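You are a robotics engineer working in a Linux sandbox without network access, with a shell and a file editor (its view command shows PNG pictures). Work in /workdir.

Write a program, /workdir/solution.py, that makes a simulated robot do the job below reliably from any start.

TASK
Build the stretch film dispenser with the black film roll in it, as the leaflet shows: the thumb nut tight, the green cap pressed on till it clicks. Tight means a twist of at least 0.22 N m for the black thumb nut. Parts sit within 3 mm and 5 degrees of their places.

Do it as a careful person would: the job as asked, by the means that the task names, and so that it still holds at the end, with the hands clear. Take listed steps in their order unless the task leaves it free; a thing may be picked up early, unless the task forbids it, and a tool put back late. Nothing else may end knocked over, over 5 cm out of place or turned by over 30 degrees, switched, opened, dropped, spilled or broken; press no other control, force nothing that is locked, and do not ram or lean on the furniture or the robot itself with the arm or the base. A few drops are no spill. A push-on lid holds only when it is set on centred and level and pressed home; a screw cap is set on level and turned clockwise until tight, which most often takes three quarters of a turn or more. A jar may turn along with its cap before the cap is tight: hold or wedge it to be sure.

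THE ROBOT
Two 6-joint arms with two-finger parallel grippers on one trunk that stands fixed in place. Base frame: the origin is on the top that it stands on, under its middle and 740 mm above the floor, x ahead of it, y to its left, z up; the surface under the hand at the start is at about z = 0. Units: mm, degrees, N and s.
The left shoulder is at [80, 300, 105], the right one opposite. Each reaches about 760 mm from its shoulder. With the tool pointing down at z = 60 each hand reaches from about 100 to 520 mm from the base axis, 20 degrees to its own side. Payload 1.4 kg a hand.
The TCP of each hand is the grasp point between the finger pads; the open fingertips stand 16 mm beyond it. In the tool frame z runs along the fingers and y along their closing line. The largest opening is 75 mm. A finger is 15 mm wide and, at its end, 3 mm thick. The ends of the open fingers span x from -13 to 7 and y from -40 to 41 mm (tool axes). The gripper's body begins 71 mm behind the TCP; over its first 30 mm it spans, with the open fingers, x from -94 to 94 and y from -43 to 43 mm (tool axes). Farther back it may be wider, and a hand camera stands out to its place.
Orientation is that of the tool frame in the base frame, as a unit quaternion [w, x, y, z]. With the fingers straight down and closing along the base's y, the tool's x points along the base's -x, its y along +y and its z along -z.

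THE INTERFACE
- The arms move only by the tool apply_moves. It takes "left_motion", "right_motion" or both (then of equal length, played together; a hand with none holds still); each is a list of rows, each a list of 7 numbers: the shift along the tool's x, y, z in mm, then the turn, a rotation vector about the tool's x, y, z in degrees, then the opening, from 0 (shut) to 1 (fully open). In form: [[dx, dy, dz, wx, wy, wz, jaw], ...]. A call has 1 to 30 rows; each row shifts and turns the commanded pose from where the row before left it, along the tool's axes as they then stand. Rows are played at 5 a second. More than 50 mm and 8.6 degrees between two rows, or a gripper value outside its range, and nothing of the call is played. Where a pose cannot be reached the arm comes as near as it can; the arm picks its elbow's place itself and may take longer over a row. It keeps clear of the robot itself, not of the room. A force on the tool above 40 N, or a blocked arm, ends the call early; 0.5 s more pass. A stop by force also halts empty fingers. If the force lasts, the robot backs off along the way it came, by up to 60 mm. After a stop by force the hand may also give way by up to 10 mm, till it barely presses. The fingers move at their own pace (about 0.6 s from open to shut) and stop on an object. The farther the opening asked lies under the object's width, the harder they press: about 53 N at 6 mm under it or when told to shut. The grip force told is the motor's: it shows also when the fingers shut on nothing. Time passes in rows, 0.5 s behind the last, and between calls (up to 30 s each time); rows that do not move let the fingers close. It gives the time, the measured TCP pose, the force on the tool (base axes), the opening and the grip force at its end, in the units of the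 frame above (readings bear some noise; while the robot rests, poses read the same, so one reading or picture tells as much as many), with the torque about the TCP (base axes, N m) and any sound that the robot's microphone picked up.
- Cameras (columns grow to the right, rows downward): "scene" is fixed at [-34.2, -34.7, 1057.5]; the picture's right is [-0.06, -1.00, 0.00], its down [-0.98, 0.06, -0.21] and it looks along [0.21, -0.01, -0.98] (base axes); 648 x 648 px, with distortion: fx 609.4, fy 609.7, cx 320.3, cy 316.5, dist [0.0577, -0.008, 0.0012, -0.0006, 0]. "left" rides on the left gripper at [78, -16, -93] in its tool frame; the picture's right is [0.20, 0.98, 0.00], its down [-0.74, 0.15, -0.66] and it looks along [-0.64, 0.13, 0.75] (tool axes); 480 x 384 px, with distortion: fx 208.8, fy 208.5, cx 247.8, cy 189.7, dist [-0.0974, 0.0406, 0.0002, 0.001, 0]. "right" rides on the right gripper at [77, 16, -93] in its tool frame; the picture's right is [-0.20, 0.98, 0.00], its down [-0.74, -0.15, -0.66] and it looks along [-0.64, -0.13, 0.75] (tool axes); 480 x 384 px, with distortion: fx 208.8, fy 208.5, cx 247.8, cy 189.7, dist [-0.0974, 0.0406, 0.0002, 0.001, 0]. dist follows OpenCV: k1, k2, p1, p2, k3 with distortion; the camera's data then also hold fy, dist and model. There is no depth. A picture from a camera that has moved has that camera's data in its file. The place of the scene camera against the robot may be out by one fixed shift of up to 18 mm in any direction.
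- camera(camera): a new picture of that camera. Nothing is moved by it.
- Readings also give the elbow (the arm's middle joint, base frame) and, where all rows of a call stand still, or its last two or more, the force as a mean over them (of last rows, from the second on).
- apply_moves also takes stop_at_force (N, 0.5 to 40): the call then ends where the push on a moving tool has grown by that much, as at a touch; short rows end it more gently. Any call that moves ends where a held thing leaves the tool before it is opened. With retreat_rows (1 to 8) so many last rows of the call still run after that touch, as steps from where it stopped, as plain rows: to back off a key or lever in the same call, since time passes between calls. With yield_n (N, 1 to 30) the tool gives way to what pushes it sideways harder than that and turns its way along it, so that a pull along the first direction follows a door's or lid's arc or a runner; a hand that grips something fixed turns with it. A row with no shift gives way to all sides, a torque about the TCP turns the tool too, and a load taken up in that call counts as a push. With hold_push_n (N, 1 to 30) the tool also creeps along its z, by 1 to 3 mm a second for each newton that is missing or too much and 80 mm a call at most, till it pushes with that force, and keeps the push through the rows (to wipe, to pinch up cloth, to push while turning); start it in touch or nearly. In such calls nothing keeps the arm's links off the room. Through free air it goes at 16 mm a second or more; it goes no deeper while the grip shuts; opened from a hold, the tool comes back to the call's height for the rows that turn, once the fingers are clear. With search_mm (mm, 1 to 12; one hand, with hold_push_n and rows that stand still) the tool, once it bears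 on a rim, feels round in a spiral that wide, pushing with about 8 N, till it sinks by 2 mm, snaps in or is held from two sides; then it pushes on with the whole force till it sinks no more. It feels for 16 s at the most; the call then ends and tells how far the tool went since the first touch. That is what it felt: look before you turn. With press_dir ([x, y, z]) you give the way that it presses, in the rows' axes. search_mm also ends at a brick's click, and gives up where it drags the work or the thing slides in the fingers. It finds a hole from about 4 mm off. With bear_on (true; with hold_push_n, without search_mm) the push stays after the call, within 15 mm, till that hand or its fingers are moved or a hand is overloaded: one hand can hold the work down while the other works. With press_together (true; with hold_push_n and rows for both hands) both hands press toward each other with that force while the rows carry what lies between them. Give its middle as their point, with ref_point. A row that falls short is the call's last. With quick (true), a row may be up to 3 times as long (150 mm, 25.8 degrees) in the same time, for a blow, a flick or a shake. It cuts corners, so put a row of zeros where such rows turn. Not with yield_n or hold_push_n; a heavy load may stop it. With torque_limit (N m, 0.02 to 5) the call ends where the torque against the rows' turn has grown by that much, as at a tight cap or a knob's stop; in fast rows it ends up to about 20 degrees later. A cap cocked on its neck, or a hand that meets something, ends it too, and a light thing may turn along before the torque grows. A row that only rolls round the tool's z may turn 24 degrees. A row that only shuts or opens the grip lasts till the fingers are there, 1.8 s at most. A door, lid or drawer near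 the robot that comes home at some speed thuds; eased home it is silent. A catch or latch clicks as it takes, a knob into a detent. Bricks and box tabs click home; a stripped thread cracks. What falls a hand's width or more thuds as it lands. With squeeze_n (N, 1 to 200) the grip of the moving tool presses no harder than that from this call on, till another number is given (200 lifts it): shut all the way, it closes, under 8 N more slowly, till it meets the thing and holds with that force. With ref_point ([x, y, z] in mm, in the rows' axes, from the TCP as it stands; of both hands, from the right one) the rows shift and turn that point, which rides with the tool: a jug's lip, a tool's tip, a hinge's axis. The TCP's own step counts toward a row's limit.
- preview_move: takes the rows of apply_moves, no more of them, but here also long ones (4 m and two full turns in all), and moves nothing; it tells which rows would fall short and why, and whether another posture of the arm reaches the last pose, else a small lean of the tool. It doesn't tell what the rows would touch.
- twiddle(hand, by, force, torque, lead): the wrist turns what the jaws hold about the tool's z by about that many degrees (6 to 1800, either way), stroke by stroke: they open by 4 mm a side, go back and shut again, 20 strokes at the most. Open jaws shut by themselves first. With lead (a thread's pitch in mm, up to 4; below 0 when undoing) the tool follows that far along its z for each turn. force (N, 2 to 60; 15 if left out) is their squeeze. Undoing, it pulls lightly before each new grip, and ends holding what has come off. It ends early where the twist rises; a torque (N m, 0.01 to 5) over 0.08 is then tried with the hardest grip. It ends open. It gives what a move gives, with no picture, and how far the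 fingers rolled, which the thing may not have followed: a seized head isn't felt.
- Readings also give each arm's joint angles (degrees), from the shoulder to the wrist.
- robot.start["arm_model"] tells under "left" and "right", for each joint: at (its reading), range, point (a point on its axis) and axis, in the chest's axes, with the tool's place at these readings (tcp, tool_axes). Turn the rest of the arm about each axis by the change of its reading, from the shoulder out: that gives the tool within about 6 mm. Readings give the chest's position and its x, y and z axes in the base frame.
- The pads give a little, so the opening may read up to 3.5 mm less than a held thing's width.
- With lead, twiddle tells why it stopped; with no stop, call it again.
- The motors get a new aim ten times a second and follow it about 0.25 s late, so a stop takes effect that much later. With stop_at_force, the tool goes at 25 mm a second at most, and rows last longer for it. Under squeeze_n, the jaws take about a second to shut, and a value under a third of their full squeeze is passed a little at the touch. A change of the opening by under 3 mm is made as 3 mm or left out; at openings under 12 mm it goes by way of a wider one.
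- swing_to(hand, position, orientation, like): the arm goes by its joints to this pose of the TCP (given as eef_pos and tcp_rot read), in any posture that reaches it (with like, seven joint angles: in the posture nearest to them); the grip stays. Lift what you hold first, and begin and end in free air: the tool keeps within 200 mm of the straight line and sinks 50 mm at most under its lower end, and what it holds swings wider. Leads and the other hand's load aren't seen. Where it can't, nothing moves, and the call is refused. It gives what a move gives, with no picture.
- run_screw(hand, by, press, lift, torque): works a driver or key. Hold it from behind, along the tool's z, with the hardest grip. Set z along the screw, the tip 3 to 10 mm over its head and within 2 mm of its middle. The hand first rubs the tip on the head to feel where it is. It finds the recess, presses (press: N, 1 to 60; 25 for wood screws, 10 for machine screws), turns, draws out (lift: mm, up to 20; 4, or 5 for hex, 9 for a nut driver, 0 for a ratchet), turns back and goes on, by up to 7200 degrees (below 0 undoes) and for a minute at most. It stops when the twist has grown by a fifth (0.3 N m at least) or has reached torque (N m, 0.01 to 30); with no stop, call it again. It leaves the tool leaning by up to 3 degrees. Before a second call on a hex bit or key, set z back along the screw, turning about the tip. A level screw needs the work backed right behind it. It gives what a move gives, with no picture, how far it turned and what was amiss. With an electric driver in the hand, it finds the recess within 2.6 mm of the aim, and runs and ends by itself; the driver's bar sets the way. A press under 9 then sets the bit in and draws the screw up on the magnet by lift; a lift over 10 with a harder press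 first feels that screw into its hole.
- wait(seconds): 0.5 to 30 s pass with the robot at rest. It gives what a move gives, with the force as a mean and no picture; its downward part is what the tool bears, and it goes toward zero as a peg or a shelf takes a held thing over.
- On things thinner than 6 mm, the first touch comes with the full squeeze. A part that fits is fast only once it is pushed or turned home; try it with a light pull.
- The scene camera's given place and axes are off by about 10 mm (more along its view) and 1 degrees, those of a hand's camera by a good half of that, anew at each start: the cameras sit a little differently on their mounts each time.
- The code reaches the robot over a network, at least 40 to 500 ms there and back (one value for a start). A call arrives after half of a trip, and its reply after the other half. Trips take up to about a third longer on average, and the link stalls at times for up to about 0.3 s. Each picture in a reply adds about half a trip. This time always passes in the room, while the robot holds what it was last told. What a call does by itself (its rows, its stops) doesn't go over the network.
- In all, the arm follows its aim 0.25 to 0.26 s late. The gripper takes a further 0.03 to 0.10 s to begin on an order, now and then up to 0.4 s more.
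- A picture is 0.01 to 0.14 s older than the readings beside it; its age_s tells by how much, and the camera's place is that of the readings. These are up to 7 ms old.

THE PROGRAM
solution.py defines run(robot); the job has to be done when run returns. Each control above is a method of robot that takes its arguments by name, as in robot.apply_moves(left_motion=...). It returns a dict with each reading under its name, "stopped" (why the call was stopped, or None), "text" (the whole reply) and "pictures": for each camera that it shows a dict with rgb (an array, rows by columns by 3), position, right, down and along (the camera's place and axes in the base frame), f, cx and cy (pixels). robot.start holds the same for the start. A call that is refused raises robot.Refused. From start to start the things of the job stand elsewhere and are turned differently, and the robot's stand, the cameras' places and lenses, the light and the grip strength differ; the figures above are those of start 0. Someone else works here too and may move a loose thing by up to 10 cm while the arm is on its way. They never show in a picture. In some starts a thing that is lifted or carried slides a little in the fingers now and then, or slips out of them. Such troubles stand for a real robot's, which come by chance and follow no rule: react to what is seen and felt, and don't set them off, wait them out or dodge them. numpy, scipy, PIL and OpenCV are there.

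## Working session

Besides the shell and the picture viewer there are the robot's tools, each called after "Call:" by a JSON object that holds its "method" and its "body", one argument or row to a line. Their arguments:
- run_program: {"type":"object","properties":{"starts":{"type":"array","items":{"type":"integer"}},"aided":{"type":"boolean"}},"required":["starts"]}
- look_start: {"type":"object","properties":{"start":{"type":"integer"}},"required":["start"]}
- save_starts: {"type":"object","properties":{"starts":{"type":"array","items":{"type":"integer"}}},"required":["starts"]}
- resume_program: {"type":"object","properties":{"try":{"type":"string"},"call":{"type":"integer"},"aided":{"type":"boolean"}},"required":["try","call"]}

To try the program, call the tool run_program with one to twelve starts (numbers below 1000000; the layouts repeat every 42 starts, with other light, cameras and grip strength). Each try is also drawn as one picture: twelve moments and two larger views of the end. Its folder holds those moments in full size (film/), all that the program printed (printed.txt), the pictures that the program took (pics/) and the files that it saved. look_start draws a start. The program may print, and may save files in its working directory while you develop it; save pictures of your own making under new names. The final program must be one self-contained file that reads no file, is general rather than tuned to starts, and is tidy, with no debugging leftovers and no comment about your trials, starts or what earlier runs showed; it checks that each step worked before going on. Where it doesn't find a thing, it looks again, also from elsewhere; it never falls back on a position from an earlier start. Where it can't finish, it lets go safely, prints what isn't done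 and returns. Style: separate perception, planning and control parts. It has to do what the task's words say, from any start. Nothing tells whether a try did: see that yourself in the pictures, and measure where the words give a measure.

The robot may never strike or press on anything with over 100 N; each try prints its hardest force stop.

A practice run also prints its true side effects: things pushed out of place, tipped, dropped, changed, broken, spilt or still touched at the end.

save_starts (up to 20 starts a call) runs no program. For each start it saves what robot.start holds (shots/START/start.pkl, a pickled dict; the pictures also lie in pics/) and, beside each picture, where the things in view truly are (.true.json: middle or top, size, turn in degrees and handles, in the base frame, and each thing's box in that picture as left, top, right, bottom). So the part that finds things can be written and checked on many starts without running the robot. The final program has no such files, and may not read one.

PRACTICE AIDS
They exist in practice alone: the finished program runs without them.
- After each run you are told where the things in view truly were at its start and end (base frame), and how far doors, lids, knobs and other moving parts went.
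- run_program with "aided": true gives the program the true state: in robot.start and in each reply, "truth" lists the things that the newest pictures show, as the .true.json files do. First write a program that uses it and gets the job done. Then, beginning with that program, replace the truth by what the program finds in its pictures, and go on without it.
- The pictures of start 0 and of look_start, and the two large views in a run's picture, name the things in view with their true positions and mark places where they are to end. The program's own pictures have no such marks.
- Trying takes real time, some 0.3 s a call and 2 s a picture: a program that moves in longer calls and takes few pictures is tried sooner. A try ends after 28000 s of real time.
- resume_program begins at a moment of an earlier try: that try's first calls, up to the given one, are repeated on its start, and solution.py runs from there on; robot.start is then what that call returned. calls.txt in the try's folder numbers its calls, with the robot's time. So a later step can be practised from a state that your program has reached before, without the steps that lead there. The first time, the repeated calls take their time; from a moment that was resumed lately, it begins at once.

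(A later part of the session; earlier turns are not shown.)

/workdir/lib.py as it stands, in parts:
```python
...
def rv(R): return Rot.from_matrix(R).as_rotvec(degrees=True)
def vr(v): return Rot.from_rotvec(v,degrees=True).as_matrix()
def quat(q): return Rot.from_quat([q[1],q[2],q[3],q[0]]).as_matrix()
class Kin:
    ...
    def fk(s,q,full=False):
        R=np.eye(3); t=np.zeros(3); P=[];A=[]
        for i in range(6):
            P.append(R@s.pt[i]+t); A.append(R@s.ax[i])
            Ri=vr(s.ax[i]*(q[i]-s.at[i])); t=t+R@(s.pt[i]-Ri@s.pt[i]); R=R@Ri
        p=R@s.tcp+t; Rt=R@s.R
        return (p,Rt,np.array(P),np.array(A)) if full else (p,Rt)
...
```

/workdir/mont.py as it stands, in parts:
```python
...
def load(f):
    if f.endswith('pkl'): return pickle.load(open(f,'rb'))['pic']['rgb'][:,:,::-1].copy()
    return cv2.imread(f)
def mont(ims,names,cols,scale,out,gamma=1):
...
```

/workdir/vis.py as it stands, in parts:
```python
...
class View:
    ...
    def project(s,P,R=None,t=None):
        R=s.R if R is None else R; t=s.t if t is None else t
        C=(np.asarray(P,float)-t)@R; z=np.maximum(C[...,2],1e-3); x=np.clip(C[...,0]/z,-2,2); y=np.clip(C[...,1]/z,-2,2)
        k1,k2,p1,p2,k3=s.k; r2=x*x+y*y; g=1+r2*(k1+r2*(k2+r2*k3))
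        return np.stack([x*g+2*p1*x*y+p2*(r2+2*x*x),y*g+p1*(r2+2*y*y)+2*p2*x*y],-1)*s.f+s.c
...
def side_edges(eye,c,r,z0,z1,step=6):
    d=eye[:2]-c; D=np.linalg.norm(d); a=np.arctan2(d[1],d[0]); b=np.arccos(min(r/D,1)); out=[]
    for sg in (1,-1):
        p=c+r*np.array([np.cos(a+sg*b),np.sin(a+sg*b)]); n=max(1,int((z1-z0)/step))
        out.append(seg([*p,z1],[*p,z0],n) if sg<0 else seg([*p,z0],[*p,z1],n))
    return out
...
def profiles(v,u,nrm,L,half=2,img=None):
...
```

View /workdir/v/a.png

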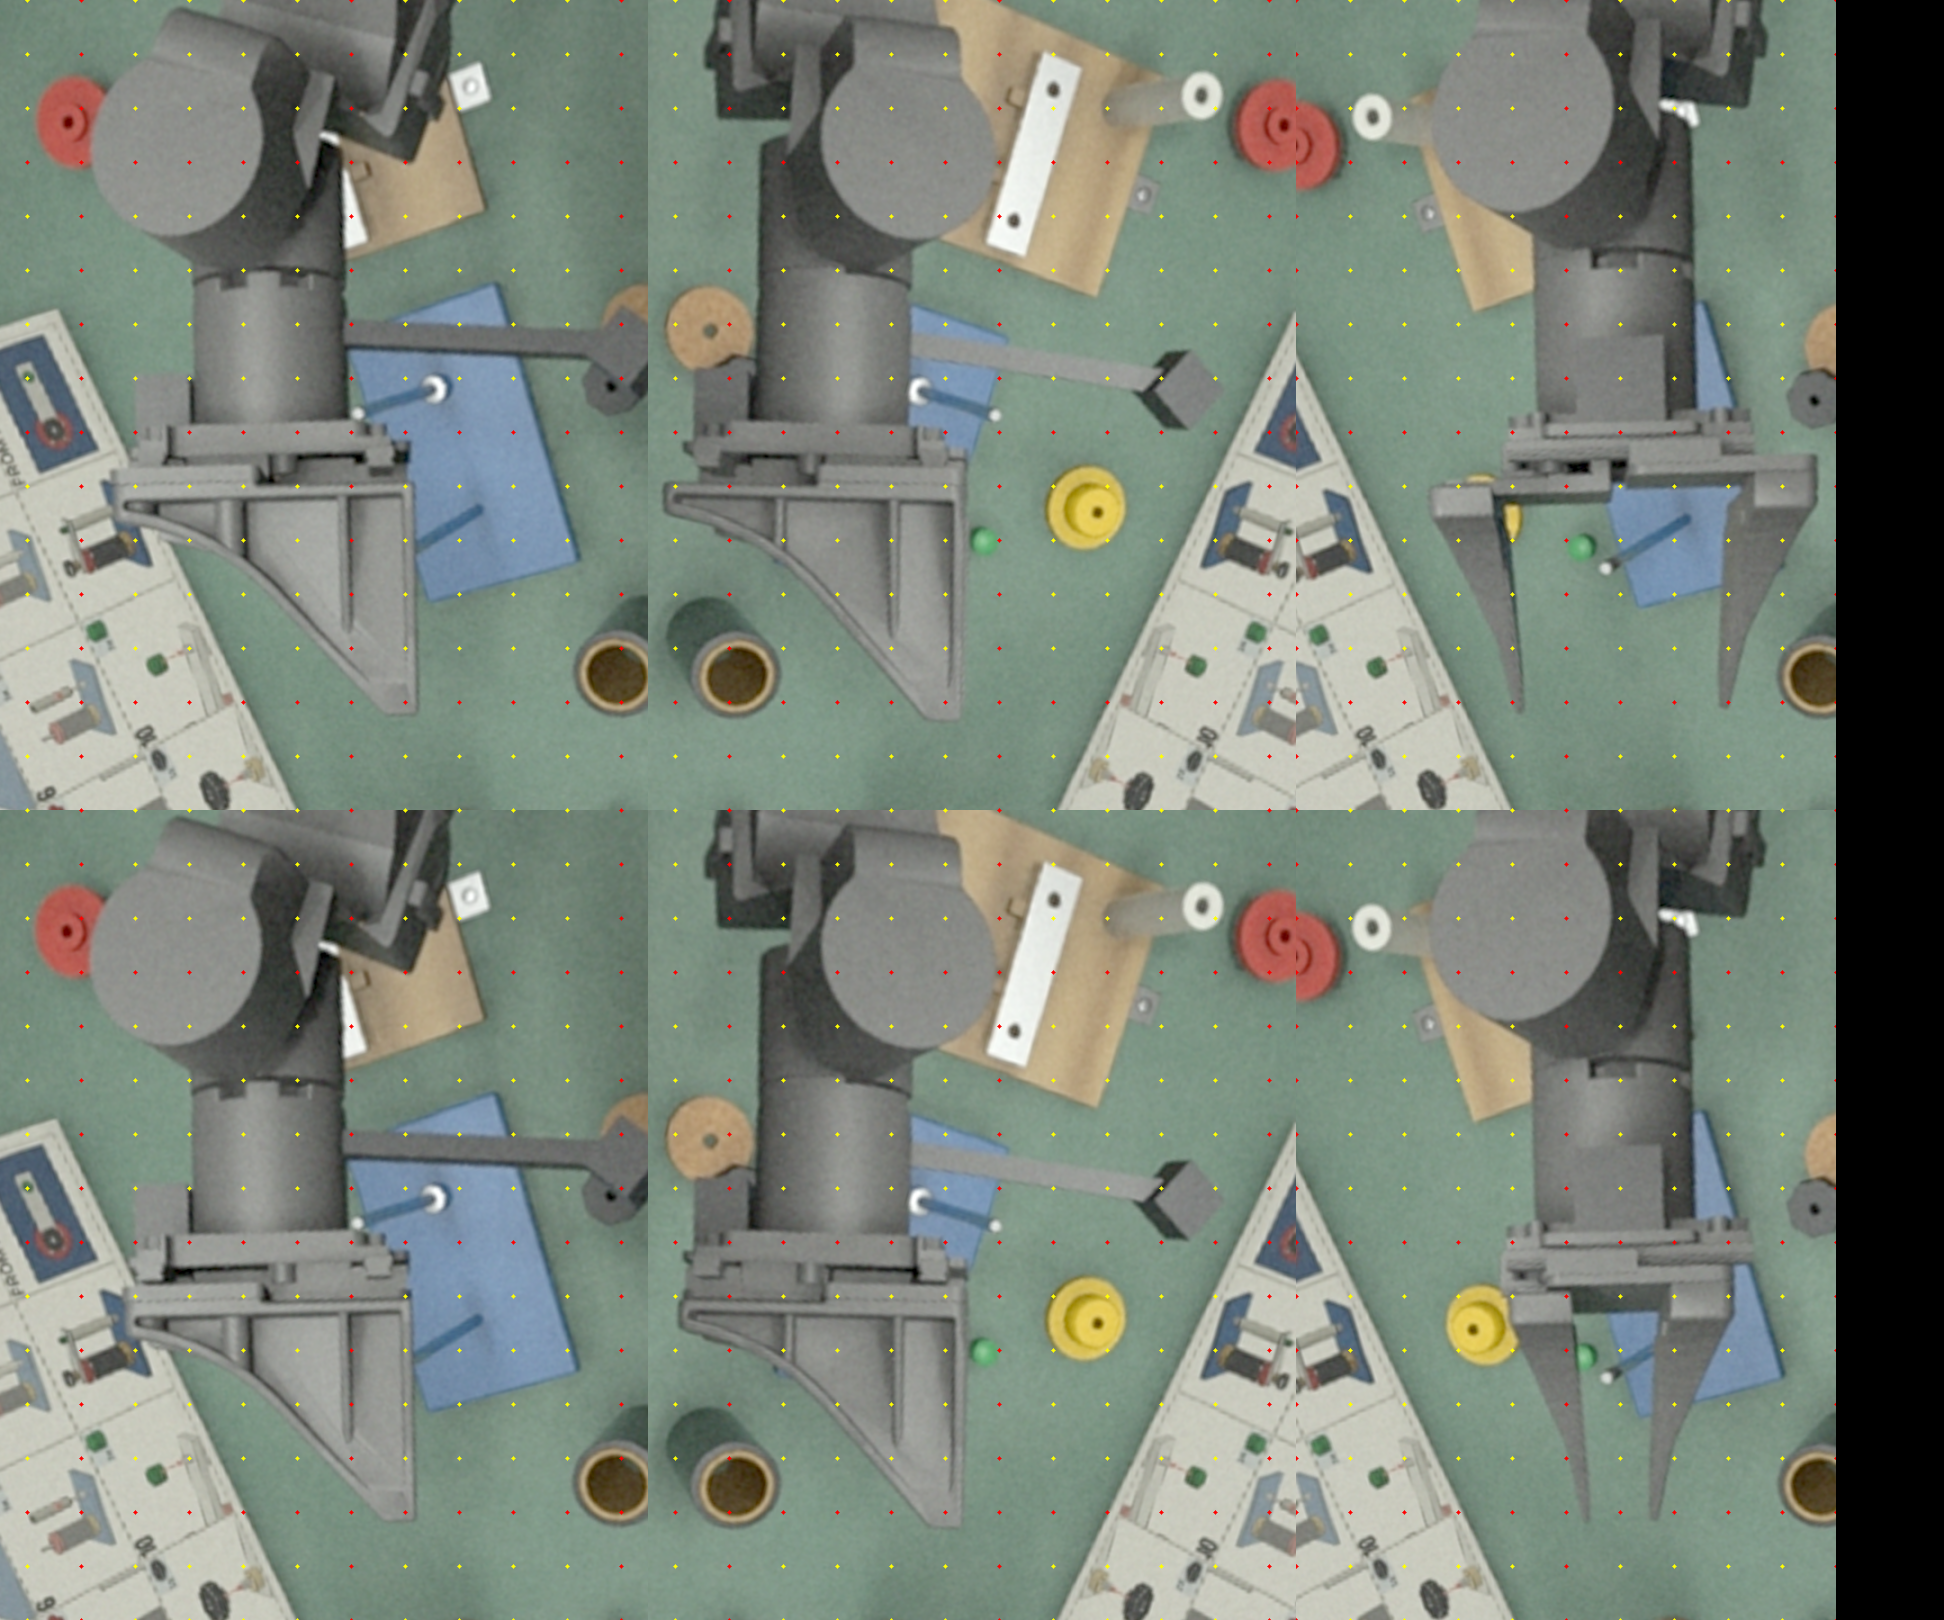

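```bash
cd /workdir; cat > t5.py <<'E'
from lib import *; from vis import *; from mont import mont
import glob, t3
from scipy.optimize import least_squares
st=pickle.load(open('shots/0/start.pkl','rb')); KIN={s:Kin(st,s) for s in ('left','right')}
G0=dict(h=14,y1=43,y2=-43,zs=35,z2=179,r=3.9,rs=8.8,hx=55,hy=95,bx=328,by=-199,bhx=85,bhy=76,x1=0,x2=0,z1=196,near=1,far=0,bz=8)
def rect(eye,c,hx,hy,z,near,far,n):
    out=[]; C=np.array([(hx,hy),(-hx,hy),(-hx,-hy),(hx,-hy)])+c
    for i in range(4):
        a,b=C[i],C[(i+1)%4]; d=b-a; nn=np.array([d[1],-d[0]])/np.linalg.norm(d); ins=near if (eye[:2]-a)@nn>0 else far
        out.append(seg([*(a-ins*nn),z],[*(b-ins*nn),z],n[i%2]))
    return out
def model(eye,G):
    c=np.array([305,15.]); c1=c+[G['x1'],G['y1']]; c2=c+[G['x2'],G['y2']]
    E=[('plate',e) for e in rect(eye,c,G['hx'],G['hy'],G['h'],G['near'],G['far'],(14,24))]
    E+=[('rod',e) for e in side_edges(eye,c1,G['r'],20,188)+side_edges(eye,c2,G['r'],40,172)]
    E+=[('tip',arc(eye,c1,3,G['z1'],130,230,3)),('tip',arc(eye,c2,3,G['z2'],130,230,3)),('tip',arc(eye,c2,G['rs'],G['zs'],0,360,10)),('tip',arc(eye,c2,G['rs'],G['h'],-70,70,4)),('tip',arc(eye,c1,G['r'],G['h'],-50,50,2))]
    E+=[('board',e) for e in rect(eye,np.array([G['bx'],G['by']]),G['bhx'],G['bhy'],G['bz'],0,0,(20,20))]
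    return np.vstack([e[0] for _,e in E]),np.vstack([e[1] for _,e in E]),np.concatenate([[k]*len(e[0]) for k,e in E])
def match(v,G,R,t,eye,L,sig):
    f=v.rgb.astype(np.float32)
    dark=cv2.dilate(cv2.morphologyEx((cv2.blur(f.max(2),(3,3))<40).astype(np.uint8),cv2.MORPH_OPEN,np.ones((7,7))),np.ones((7,7)))
    P,T,K=model(eye,G); u=v.project(P,R,t); tg=v.project(P+.5*T,R,t)-u; tg/=np.linalg.norm(tg,axis=1)[:,None]+1e-9; n=np.c_[tg[:,1],-tg[:,0]]
    ok=(u[:,0]>3)&(u[:,0]<v.w-4)&(u[:,1]>3)&(u[:,1]<v.h-4); ui=np.clip(u.round().astype(int),0,[v.w-1,v.h-1]); ok&=dark[ui[:,1],ui[:,0]]==0
    s,d=profiles(v,u,n,L); g=np.linalg.norm(d,axis=2)
    g[K=='plate']=np.maximum(0,d[K=='plate']@np.array([0,0,1.])); g[K=='board']=np.maximum(0,d[K=='board']@np.array([1.,0,0]))
    sc=g*np.exp(-s**2/(2*(sig*1.5)**2)); sc[:,1:-1]*=(g[:,1:-1]>=g[:,2:])&(g[:,1:-1]>=g[:,:-2]); i=np.clip(sc[:,1:-1].argmax(1)+1,1,len(s)-2); a=np.arange(len(i))
    off=s[i]+.25*(g[a,i+1]-g[a,i-1])/np.maximum(2*g[a,i]-g[a,i+1]-g[a,i-1],1e-6); w=np.clip(g[a,i]/.5,0,1)*ok*(sc[a,i]>0)
    return u+np.clip(off,-L,L)[:,None]*n,n,w,K
def campose(d,v,x):
    p,Rt,P,A=d['fk']; w=(A*x[:6,None]).sum(0); dt=np.radians((np.cross(A,v.t-P)*x[:6,None]).sum(0))
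    sag=x[12:15]*d['arm']; w=w+(A[1:4]*sag[:,None]).sum(0); dt=dt+np.radians((np.cross(A[1:4],v.t-P[1:4])*sag[:,None]).sum(0))
    return vr(w+Rt@x[6:9])@v.R, v.t+dt+Rt@x[9:12]
if __name__=='__main__':
    fs=sorted(glob.glob('runs/005_start0/d/*_b*.pkl')); D=[pickle.load(open(f,'rb')) for f in fs]; V=[View(d['pic']) for d in D]; G=dict(G0)
    for d in D:
        d['fk']=KIN[d['side']].fk(d['q'],True); p,Rt,P,A=d['fk']; cm=p+Rt@[-44,0,-110]
        d['arm']=np.array([np.cross(cm-P[j],[0,0,-1])@A[j] for j in (1,2,3)])/300
    X={'left':np.zeros(15),'right':np.zeros(15)}
    X['left'][6:12]=[-.1,.7,2.,0,0,0]; X['right'][6:12]=[-.3,1,.6,0,0,0]
    off={'left':[6,4,-5],'right':[2,2,-12]}
    poses=[(vr(d['R']@X[d['side']][6:9])@v.R,v.t+off[d['side']]) for d,v in zip(D,V)]
    prior=np.r_[[2]*6,[.6]*3,[4]*3,[1]*3]; keys=[k for k in G if k not in('hy','hx','x1','bz')]; nk=len(keys)
    for L,sig in [(6,3),(5,2),(4,1.5),(3,1),(3,.8)]:
        M=[match(v,G,R,t,v.t,L,sig) for v,(R,t) in zip(V,poses)]
        def res(x):
            G2=dict(G); G2.update(zip(keys,x[:nk])); X2={'left':x[nk:nk+15],'right':x[nk+15:]}; out=[]
            for d,v,(tgt,n,w,K) in zip(D,V,M):
                out.append(w*((v.project(model(v.t,G2)[0],*campose(d,v,X2[d['side']]))-tgt)*n).sum(1))
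            return np.concatenate(out+[x[nk:]/np.r_[prior,prior]*.5,(x[:nk]-[G0[k] for k in keys])*.3])
        r=least_squares(res,np.r_[[G[k] for k in keys],X['left'],X['right']],loss='cauchy',f_scale=sig/2,max_nfev=6)
        G.update(zip(keys,r.x)); X={'left':r.x[nk:nk+15],'right':r.x[nk+15:]}; poses=[campose(d,v,X[d['side']]) for d,v in zip(D,V)]
        print({k:round(float(x),2) for k,x in G.items()})
    np.set_printoptions(suppress=True,linewidth=200); print(X['left'].round(2),X['right'].round(2)); pickle.dump((G,X),open('cal0.pkl','wb'))
    for f,d,v,(R0,t0) in zip(fs,D,V,poses):
        R,t=R0,t0
        for L,sig in [(4,1.5),(3,1),(3,.8)]:
            tgt,n,w,K=match(v,G,R,t,v.t,L,sig); P=model(v.t,G)[0]
            r=least_squares(lambda x:np.r_[w*((v.project(P,R@vr(x[:3]),t+x[3:])-tgt)*n).sum(1),(t+x[3:]-t0)/10],np.zeros(6),loss='cauchy',f_scale=sig/2.5); R=R@vr(r.x[:3]); t=t+r.x[3:]
        rs=r.fun[:-3]; print(f[-24:],(t-t0).round(1),rv(d['R'].T@R@R0.T@d['R']).round(2),'inl %.2f mad %.2f'%((np.abs(rs)[w>.3]<.7).mean(),np.median(np.abs(rs)[w>.3])))
E
time python3 t5.py
```

```text
{'h': 14.01, 'y1': 42.98, 'y2': -43.01, 'zs': 35.0, 'z2': 179.0, 'r': 3.86, 'rs': 8.79, 'hx': 55.0, 'hy': 95.0, 'bx': 328.02, 'by': -199.03, 'bhx': 85.01, 'bhy': 75.98, 'x1': 0.0, 'x2': -0.03, 'z1': 196.0, 'near': 0.97, 'far': -0.02, 'bz': 8.0}
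{'h': 14.17, 'y1': 42.69, 'y2': -43.28, 'zs': 35.08, 'z2': 178.82, 'r': 3.68, 'rs': 8.24, 'hx': 55.0, 'hy': 95.0, 'bx': 329.8, 'by': -199.42, 'bhx': 85.22, 'bhy': 75.99, 'x1': 0.0, 'x2': -0.4, 'z1': 195.41, 'near': -0.41, 'far': 0.91, 'bz': 8.0}
{'h': 14.18, 'y1': 42.67, 'y2': -43.27, 'zs': 35.08, 'z2': 178.82, 'r': 3.67, 'rs': 8.24, 'hx': 55.0, 'hy': 95.0, 'bx': 329.79, 'by': -199.42, 'bhx': 85.21, 'bhy': 76.0, 'x1': 0.0, 'x2': -0.37, 'z1': 195.41, 'near': -0.4, 'far': 0.92, 'bz': 8.0}
{'h': 19.03, 'y1': 42.31, 'y2': -42.67, 'zs': 38.1, 'z2': 180.09, 'r': 3.69, 'rs': 8.4, 'hx': 55.0, 'hy': 95.0, 'bx': 330.19, 'by': -200.4, 'bhx': 85.07, 'bhy': 75.59, 'x1': 0.0, 'x2': 0.06, 'z1': 196.67, 'near': 0.43, 'far': 2.65, 'bz': 8.0}
{'h': 19.35, 'y1': 42.38, 'y2': -42.64, 'zs': 38.29, 'z2': 180.29, 'r': 3.72, 'rs': 8.54, 'hx': 55.0, 'hy': 95.0, 'bx': 330.16, 'by': -200.0, 'bhx': 84.86, 'bhy': 75.16, 'x1': 0.0, 'x2': 0.04, 'z1': 197.21, 'near': 0.39, 'far': 2.81, 'bz': 8.0}
[  -0.19    0.71    0.41   -0.14   -0.45  -81.67   -0.49   -0.33  -79.36  -26.83 -166.53    2.71   -0.05    0.05    1.74] [ 0.23  0.42 -0.29  1.26  0.16  1.1  -0.43  0.06  0.13 -4.24 -3.66  7.73  0.11  0.    0.45]
d/l001_b100_240_22_0.pkl [-0.7 -0.4  0.9] [-0.02  0.18  0.05] inl 0.92 mad 0.14
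d/l003_b100_200_12_0.pkl [-0.3  0.1  0.5] [-0.05  0.04 -0.06] inl 0.95 mad 0.16
/d/l005_b100_160_5_0.pkl [-0.3  0.6  0.3] [ 0.03 -0.08 -0.08] inl 0.93 mad 0.15
/d/l007_b60_170_15_0.pkl [-0.4 -0.5  2. ] [-0.13  0.27 -0.11] inl 0.96 mad 0.15
d/l009_b100_170_30_0.pkl [ 1.2 -0.8 -1.1] [-0.1  -0.14  0.34] inl 0.83 mad 0.21
/l011_b100_230_30_25.pkl [ 0.2  0.8 -1.3] [ 0.2  -0.24  0.28] inl 0.92 mad 0.16
l013_b100_230_30_-25.pkl [-0.4 -0.  -1.2] [-0.04 -0.1   0.15] inl 0.88 mad 0.18
/d/l015_b50_240_25_0.pkl [-0.3  0.5 -0.2] [-0.06 -0.12 -0.03] inl 0.96 mad 0.16
0/d/l017_b0_240_25_0.pkl [ 0.1 -0.1 -0.5] [-0.06 -0.09 -0.01] inl 0.94 mad 0.17
0/d/l020_b0_222_20_0.pkl [-1.  -0.2  1.6] [-0.17  0.09 -0.07] inl 0.95 mad 0.15
0/d/l023_b0_222_35_0.pkl [ 0.3 -0.5 -0.7] [ 0.03 -0.11  0.25] inl 0.96 mad 0.17
0/d/l026_b0_300_38_0.pkl [-0.2  0.  -1.7] [-0.02 -0.25  0.26] inl 0.93 mad 0.09
/d/l029_b0_235_30_35.pkl [-0.9  1.2 -2.4] [ 0.14 -0.38  0.21] inl 0.92 mad 0.15
d/l032_b0_235_30_-35.pkl [ 0.  -1.7 -0.1] [-0.14  0.19  0.17] inl 0.94 mad 0.16
d/l035_b100_240_22_0.pkl [ 0.3 -0.7  1.6] [ 0.01  0.18 -0.16] inl 0.91 mad 0.14
d/r001_b100_240_22_0.pkl [-1.2  1.4 -0.4] [ 0.28 -0.02  0.17] inl 0.94 mad 0.13
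d/r003_b100_200_12_0.pkl [-0.5  1.6 -0.4] [0.27 0.06 0.15] inl 0.90 mad 0.13
/d/r005_b100_160_5_0.pkl [-0.1  1.5 -0.7] [0.24 0.14 0.28] inl 0.92 mad 0.14
/d/r007_b60_170_15_0.pkl [ 0.   0.1 -2.2] [ 0.26 -0.14  0.06] inl 0.94 mad 0.12
d/r009_b100_170_30_0.pkl [-0.1  1.1 -1.6] [ 0.28 -0.04 -0.16] inl 0.84 mad 0.26
/r011_b100_230_30_25.pkl [-0.8  1.4  1.3] [ 0.23  0.33 -0.15] inl 0.93 mad 0.16
r013_b100_230_30_-25.pkl [ 0.2  1.2 -1.1] [0.2  0.03 0.14] inl 0.91 mad 0.17
/d/r015_b50_240_25_0.pkl [-1.8 -0.1 -1.4] [ 0.22 -0.32 -0.17] inl 0.97 mad 0.13
0/d/r017_b0_240_25_0.pkl [-1.  -0.6 -1.1] [ 0.1  -0.28 -0.19] inl 0.91 mad 0.17
0/d/r020_b0_222_20_0.pkl [-0.6 -0.6 -1.5] [ 0.09 -0.3  -0.07] inl 0.84 mad 0.18
0/d/r023_b0_222_35_0.pkl [-0.7 -0.4 -1.5] [ 0.16 -0.21 -0.31] inl 0.92 mad 0.19
0/d/r026_b0_300_38_0.pkl [-1.6 -0.8 -0.1] [ 0.13 -0.19 -0.07] inl 0.94 mad 0.15
/d/r029_b0_235_30_35.pkl [-0.5  3.2 -4. ] [ 0.33 -0.07 -0.49] inl 0.91 mad 0.16
d/r032_b0_235_30_-35.pkl [ 0.7  0.2 -1.3] [ 0.13 -0.16  0.14] inl 0.94 mad 0.21
d/r035_b100_240_22_0.pkl [-0.8  2.2 -0.1] [0.28 0.16 0.01] inl 0.95 mad 0.14
real	0m28.356s
user	0m29.579s
sys	0m0.323s
```

```bash
cd /workdir; cat > t6.py <<'E'
from lib import *; from vis import *; from mont import mont
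ims=[]
for side in ('left','right'):
    acc=[]
    for s in range(40):
        st=pickle.load(open(f'shots/{s}/start.pkl','rb')); p=st['pictures'][side]; v=View(p); R=quat(st[side+'_tcp_rot']); t=np.array(st[side+'_eef_pos'])
        if s<8: print(side,s,((v.t-t)@R).round(1),(R.T@v.R)[:,2].round(3),v.f,v.c,v.k[:2],v.rgb.shape)
for f in ['l035_b100_240_22_0','l038_jaw0.5','r035_b100_240_22_0','r038_jaw0.5']:
    d=pickle.load(open(f'runs/005_start0/d/{f}.pkl','rb')); v=View(d['pic']); sc=3
    im=cv2.resize(v.rgb[:,:,::-1],None,fx=sc,fy=sc,interpolation=cv2.INTER_CUBIC); im=(255*(im/255.)**.55).astype(np.uint8); g=d['gap']/2
    for sg in (1,-1):
        P=np.array([(6.5,sg*g,-60),(6.5,sg*g,16),(-5,sg*g,16),(-57,sg*g,-40),(-5,sg*g,16),(6.5,sg*g,16),(6.5,sg*(g+3),16),(6.5,sg*(g+33),-60)])
        u=((v.project(d['p']+P@d['R'].T)+.5)*sc-.5).astype(np.int32); cv2.polylines(im,[u],False,(0,255,255),1)
    ims.append(im[130*sc:384*sc,80*sc:400*sc])
mont(ims,['']*4,2,1,'v/m.png')
E
python3 t6.py
```

```text
left 0 [ 77.7 -15.4 -94.4] [-0.643  0.134  0.754] [208.8 208.5] [247.8 189.7] [-0.0974  0.0406] (384, 480, 3)
left 1 [ 77.7 -15.1 -94. ] [-0.642  0.133  0.755] [208.8 208.5] [247.8 189.7] [-0.0974  0.0406] (384, 480, 3)
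left 2 [ 77.  -15.6 -94.3] [-0.643  0.134  0.754] [208.8 208.5] [247.8 189.7] [-0.0974  0.0406] (384, 480, 3)
left 3 [ 76.4 -16.1 -94.2] [-0.644  0.134  0.753] [208.8 208.5] [247.8 189.7] [-0.0974  0.0406] (384, 480, 3)
left 4 [ 78.2 -16.1 -94. ] [-0.641  0.134  0.756] [208.8 208.5] [247.8 189.7] [-0.0974  0.0406] (384, 480, 3)
left 5 [ 78.1 -16.4 -94.2] [-0.644  0.132  0.753] [208.8 208.5] [247.8 189.7] [-0.0974  0.0406] (384, 480, 3)
left 6 [ 76.9 -15.4 -94.6] [-0.643  0.134  0.754] [208.8 208.5] [247.8 189.7] [-0.0974  0.0406] (384, 480, 3)
left 7 [ 76.6 -16.4 -94.2] [-0.644  0.133  0.754] [208.8 208.5] [247.8 189.7] [-0.0974  0.0406] (384, 480, 3)
right 0 [ 76.4  16.  -93.1] [-0.643 -0.134  0.754] [208.8 208.5] [247.8 189.7] [-0.0974  0.0406] (384, 480, 3)
right 1 [ 76.8  15.7 -93.1] [-0.643 -0.134  0.754] [208.8 208.5] [247.8 189.7] [-0.0974  0.0406] (384, 480, 3)
right 2 [ 77.5  15.3 -93.4] [-0.642 -0.133  0.755] [208.8 208.5] [247.8 189.7] [-0.0974  0.0406] (384, 480, 3)
right 3 [ 78.1  15.4 -93.3] [-0.642 -0.135  0.755] [208.8 208.5] [247.8 189.7] [-0.0974  0.0406] (384, 480, 3)
right 4 [ 77.2  16.9 -93.5] [-0.641 -0.134  0.756] [208.8 208.5] [247.8 189.7] [-0.0974  0.0406] (384, 480, 3)
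right 5 [ 77.3  17.3 -93.7] [-0.643 -0.134  0.754] [208.8 208.5] [247.8 189.7] [-0.0974  0.0406] (384, 480, 3)
right 6 [ 77.4  15.1 -93.2] [-0.644 -0.133  0.754] [208.8 208.5] [247.8 189.7] [-0.0974  0.0406] (384, 480, 3)
right 7 [ 78.2  15.1 -93.1] [-0.644 -0.134  0.753] [208.8 208.5] [247.8 189.7] [-0.0974  0.0406] (384, 480, 3)
```

View /workdir/v/m.png

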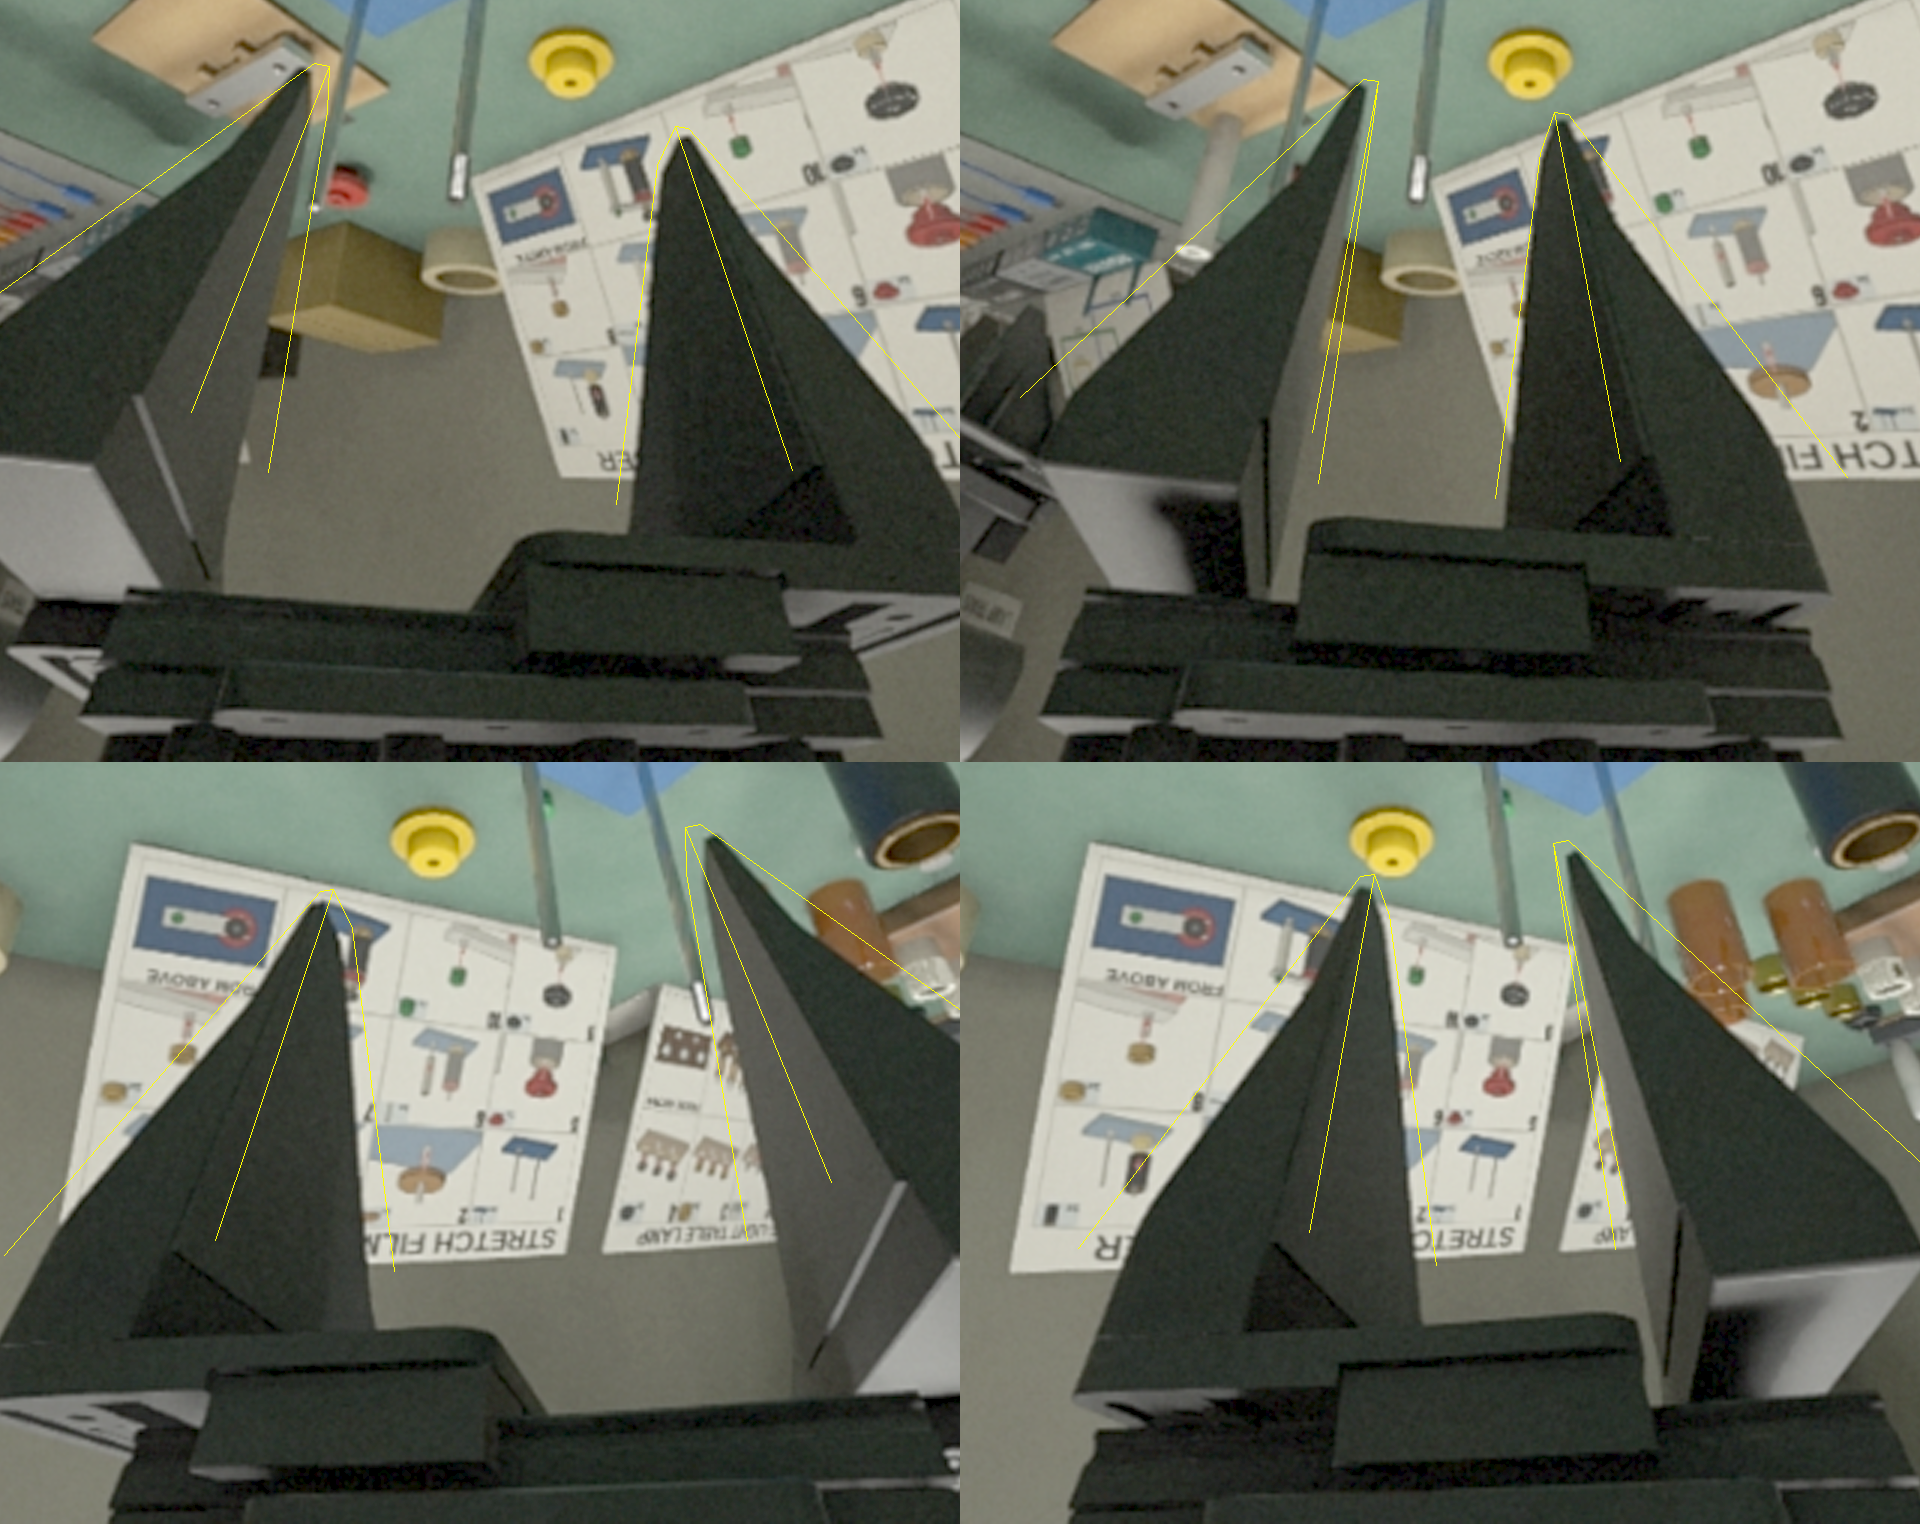

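```bash
cd /workdir; cat > t7.py <<'E'
from lib import *; from vis import *; from mont import mont
ims=[]
for side in ('left','right'):
    acc=[]
    for s in range(40):
        st=pickle.load(open(f'shots/{s}/start.pkl','rb')); p=st['pictures'][side]; acc.append(p['rgb'].astype(float))
    m=np.mean(acc,0)[:,:,::-1]; ims.append(cv2.resize((255*(m/255)**.6).astype(np.uint8)[130:384,80:400],None,fx=3,fy=3,interpolation=cv2.INTER_CUBIC))
    strip=[cv2.resize((255*(acc[s][:,:,::-1]/255)**.6).astype(np.uint8)[140:200,(160 if side=='left' else 165):(320 if side=='left' else 325)],None,fx=3,fy=3,interpolation=cv2.INTER_CUBIC) for s in range(1,9)]
    for t in strip:
        for x in range(0,480,30): t[:,x]=t[:,x]//2+[0,100,100]
        for y in range(0,180,30): t[y]=t[y]//2+[0,100,100]
    ims.append(np.vstack([np.hstack(strip[i:i+2]) for i in range(0,8,2)]))
mont(ims,['']*4,2,.9,'v/m.png')
E
python3 t7.py
```

```text
(no output)
```

View /workdir/v/m.png

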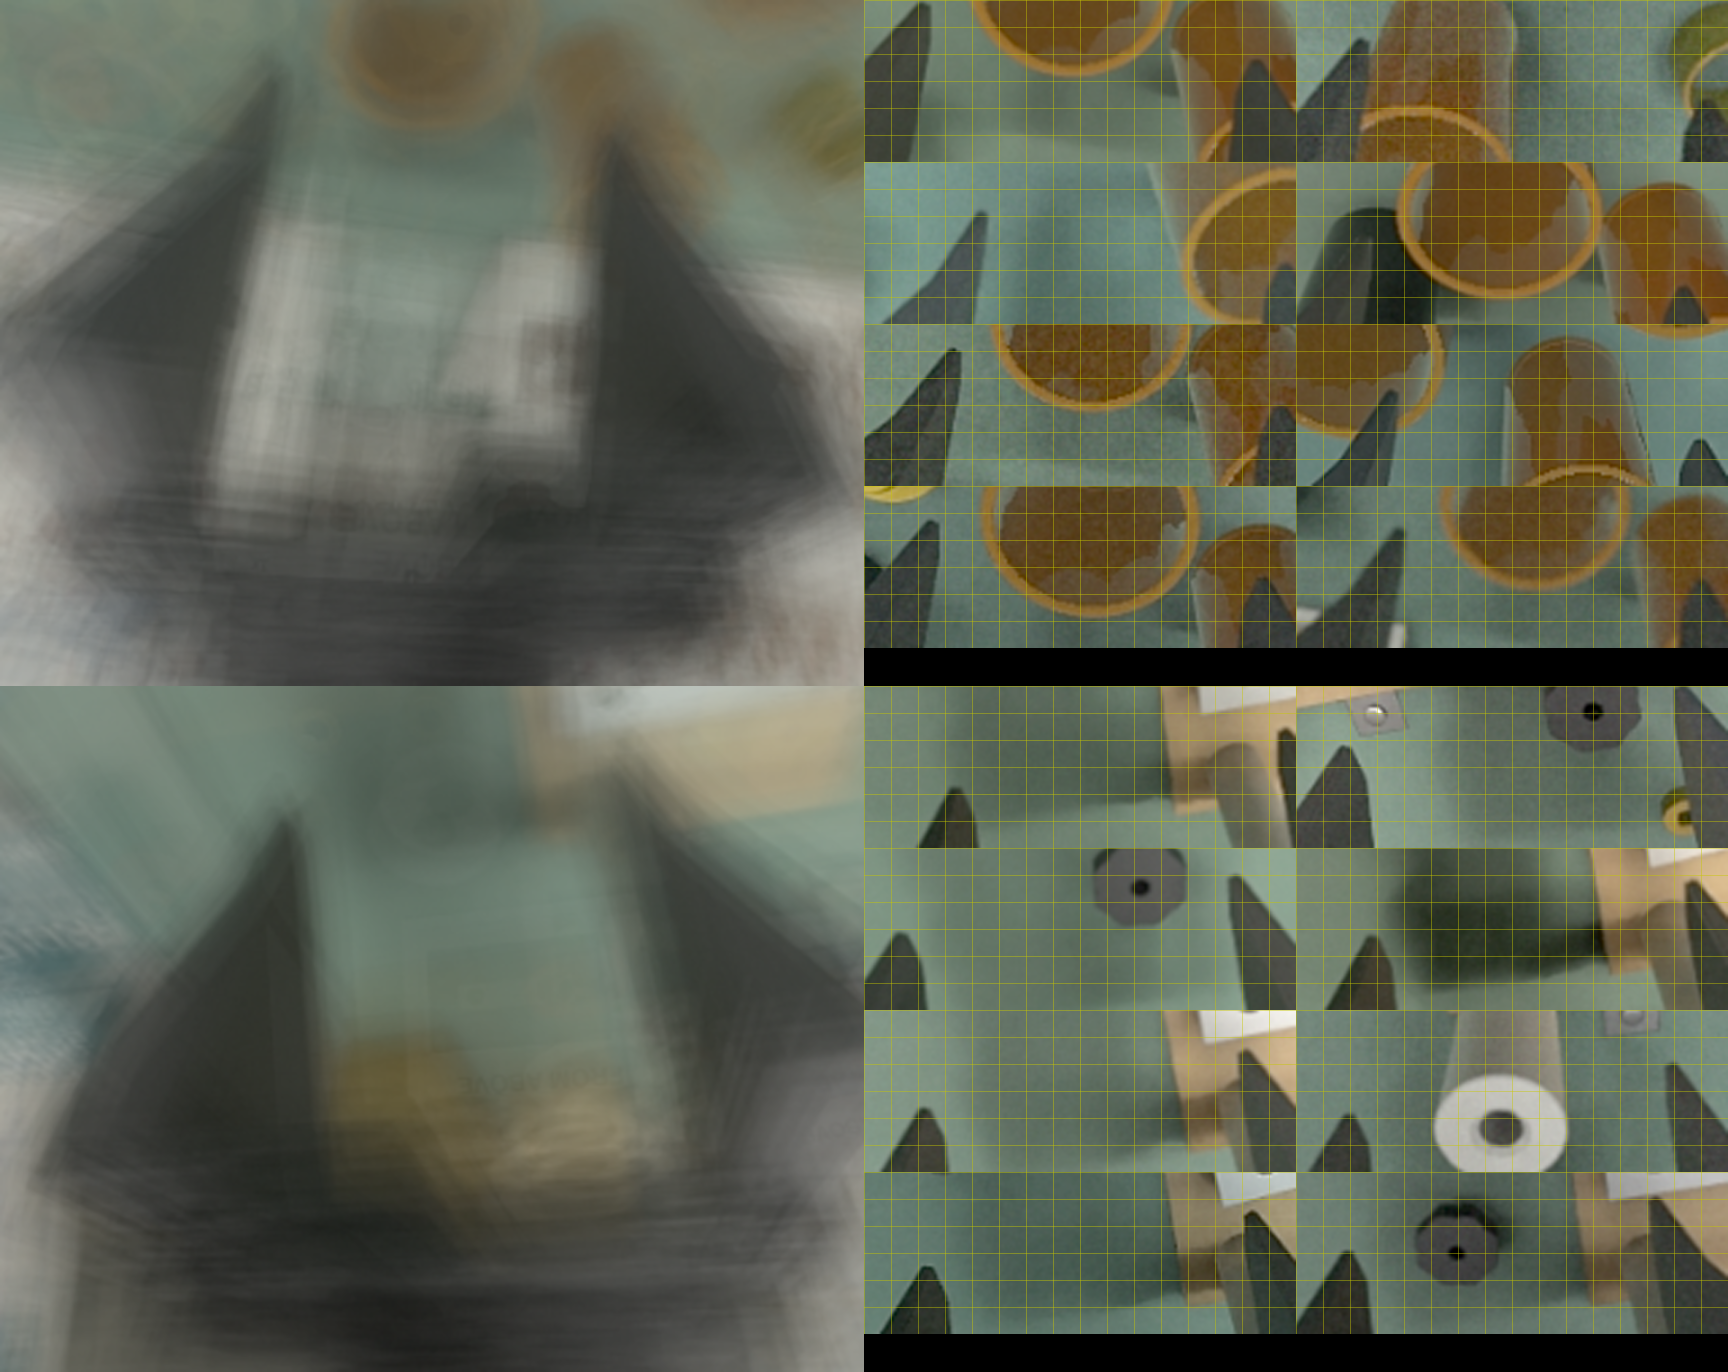

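```bash
mkdir -p /workdir/src; cd /workdir; cat > src/s0_geometry.py <<'E'
"""Builds the stretch film dispenser with two arms.

Parts: geometry, knowledge (sizes of the kit and the hand), perception, planning, control, the job.
Poses are 4 x 4 matrices in the base frame; lengths are in mm and angles in degrees.
"""
from collections import namedtuple
from dataclasses import dataclass, field

import cv2
import numpy as np
from scipy import ndimage
from scipy.spatial.transform import Rotation

# ======================================================================================
# Geometry
# ======================================================================================

UP = np.array([0.0, 0.0, 1.0])


def unit(v):
    v = np.asarray(v, float)
    return v / (np.linalg.norm(v, axis=-1, keepdims=True) + 1e-12)


def turn(rotvec):
    """Rotation matrix of a rotation vector."""
    return cv2.Rodrigues(np.radians(np.asarray(rotvec, float)))[0]


def rotvec(rotation):
    return Rotation.from_matrix(rotation).as_rotvec(degrees=True)


def pose(position=(0, 0, 0), rotation=None):
    result = np.eye(4)
    result[:3, 3] = position
    if rotation is not None:
        result[:3, :3] = rotation
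    return result


def twist(v):
    """Pose of a shift v[:3] and a rotation vector v[3:]."""
    return pose(v[:3], turn(v[3:]))


def untwist(frame):
    return np.r_[frame[:3, 3], rotvec(frame[:3, :3])]


def inverse(frame):
    return pose(-frame[:3, :3].T @ frame[:3, 3], frame[:3, :3].T)


def carry(frame, points):
    """Points given in a frame, expressed in that frame's parent."""
    return np.asarray(points, float) @ frame[:3, :3].T + frame[:3, 3]


def shifted(frame, shift):
    return pose(shift) @ frame


def turned_about(frame, point, rotation):
    """The frame after a rotation vector is applied about a point, both in the base frame."""
    matrix = turn(rotation)
    return pose(point - matrix @ point, matrix) @ frame


def between(start, goal, share):
    rotation = turn(share * rotvec(goal[:3, :3] @ start[:3, :3].T)) @ start[:3, :3]
    return pose(start[:3, 3] + share * (goal[:3, 3] - start[:3, 3]), rotation)


def leaning(heading, tilt):
    """Tool axes with a level closing line and the fingers leaning from straight down toward a heading."""
    return turn([0, 0, heading]) @ turn([0, -tilt, 0]) @ np.diag([-1.0, 1.0, -1.0])


def bearing(v):
    return float(np.degrees(np.arctan2(v[1], v[0])))


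def angle_between(a, b):
    return float(np.degrees(np.arccos(np.clip(unit(a) @ unit(b), -1, 1))))


def wrapped(angle, period=360.0):
    return (angle + period / 2) % period - period / 2


def rotation_onto(a, b):
    """Shortest rotation vector that takes direction a onto direction b."""
    return unit(np.cross(a, b)) * angle_between(a, b)


class Chain:
    """Kinematics of one arm."""

    JOINTS = [0, 1, 3, 4, 5, 6]

    def __init__(self, start, side):
        model = start["arm_model"][side]
        chest = np.array(start["chest position"], float)
        self.rest = np.array(model["at"], float)[self.JOINTS]
        self.limits = np.array(model["range"], float)[self.JOINTS]
        self.points = np.array(model["point"], float)[self.JOINTS] + chest
        self.axes = unit(np.array(model["axis"], float)[self.JOINTS])
        self.tool = pose(chest + model["tcp"], Rotation.from_matrix(np.array(model["tool_axes"]).T).as_matrix())
        self.foot = self.points[0]

    def forward(self, joints):
        """The tool's pose, and a point and the axis of every joint."""
        rotation, shift, points, axes = np.eye(3), np.zeros(3), [], []
        for point, axis, change in zip(self.points, self.axes, joints - self.rest):
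            points.append(rotation @ point + shift)
            axes.append(rotation @ axis)
            rotation = rotation @ turn(axis * change)
            shift = points[-1] - rotation @ point
        return pose(shift, rotation) @ self.tool, np.array(points), np.array(axes)

    def solve(self, goal):
        """Joint angles for a tool pose with the elbow up, or None if it is too far away."""
        joints = self._estimate(goal)
        if joints is None:
            return None
        for _ in range(12):
            tool, points, axes = self.forward(joints)
            spin = np.degrees(cv2.Rodrigues(goal[:3, :3] @ tool[:3, :3].T)[0].ravel())
            error = np.r_[goal[:3, 3] - tool[:3, 3], 3 * spin]
            if np.abs(error).max() < 0.2:
                return wrapped(joints)
            jacobian = np.vstack([np.radians(np.cross(axes, tool[:3, 3] - points)).T, 3 * axes.T])
            step = np.linalg.solve(jacobian.T @ jacobian + 0.01 * np.eye(6), jacobian.T @ error)
            joints = joints + step * min(1.0, 25 / np.abs(step).max())
        return None

    def _estimate(self, goal):
        """A first guess at the joint angles: the rest posture, swung toward the goal."""
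        if np.linalg.norm(goal[:3, 3] - self.points[1]) > 800:
            return None
        wrist = carry(goal, (-44, 0, -166))
        heading = bearing(wrist - self.foot)
        local = turn([0, 0, -heading]) @ goal[:3, :3]
        pitch = np.degrees(np.arctan2(local[0, 2], -local[2, 2]))
        sway = np.degrees(np.arcsin(np.clip(local[1, 2], -1, 1)))
        roll = np.degrees(np.arctan2(local[1, 0], local[1, 1]))
        hand = np.sign(self.axes[0, 2])
        return np.array([hand * heading, 10, 90, 80 - pitch, 90 - hand * sway, -hand * roll])

    def room(self, joints):
        """How far the joint that is nearest to an end of its range is from it."""
        if joints is None:
            return -90.0
        return float(np.minimum(joints - self.limits[:, 0], self.limits[:, 1] - joints).min())
E
cat > t8.py <<'E'
import sys,pickle,time; sys.path.insert(0,'src')
from s0_geometry import *
st=pickle.load(open('shots/0/start.pkl','rb')); rng=np.random.default_rng(0)
for side in ('left','right'):
    c=Chain(st,side); bad=0; t=time.time(); E=[]
    for i in range(500):
        q=rng.uniform([-80,-40,30,-20,40,-115],[110,70,150,88,140,115]); T=c.forward(q)[0]
        if T[2,3]<0 or np.linalg.norm(carry(T,(-44,0,-166))[:2]-c.foot[:2])<120: continue
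        q2=c.solve(T); E.append(c._estimate(T)-q)
        if q2 is None or np.abs(q2-q).max()>1: bad+=1; print(q.round(),None if q2 is None else q2.round(),c._estimate(T).round()) if bad<4 else 0
    print(side,bad,len(E),(time.time()-t)/len(E),np.std(E,0).round(1))
E
python3 t8.py
```

```text
[101. -37.  38. -17. 107. -64.] [-79.   2.  51. -38.  73. 116.] [ -79.   10.   90.  -84.   73. -116.]
[ -35.  -40.   34.   87.   65. -106.] [ 145.    8.   51. -140.  116.   74.] [145.  10.  90. 179. 116. -74.]
[  5. -39.  37.  54. 109.  17.] [-175.    5.   52. -108.   71. -163.] [-175.   10.   90.  208.   71.  163.]
left 4 333 0.0020015819652660473 [ 19.7  26.   34.4  36.4   4.8 130.6]
[ 71. -34.  42. -16. 126. -24.] [-109.   -3.   52.  -41.   54.  156.] [-109.   10.   90.  -92.   54. -156.]
[ 85. -37.  46.  16. 121. -43.] [-95.  -3.  55. -77.  59. 137.] [ -95.   10.   90.  235.   59. -137.]
right 2 322 0.00198048020001524 [ 14.1  28.1  34.5  30.7   5.3 126. ]
```

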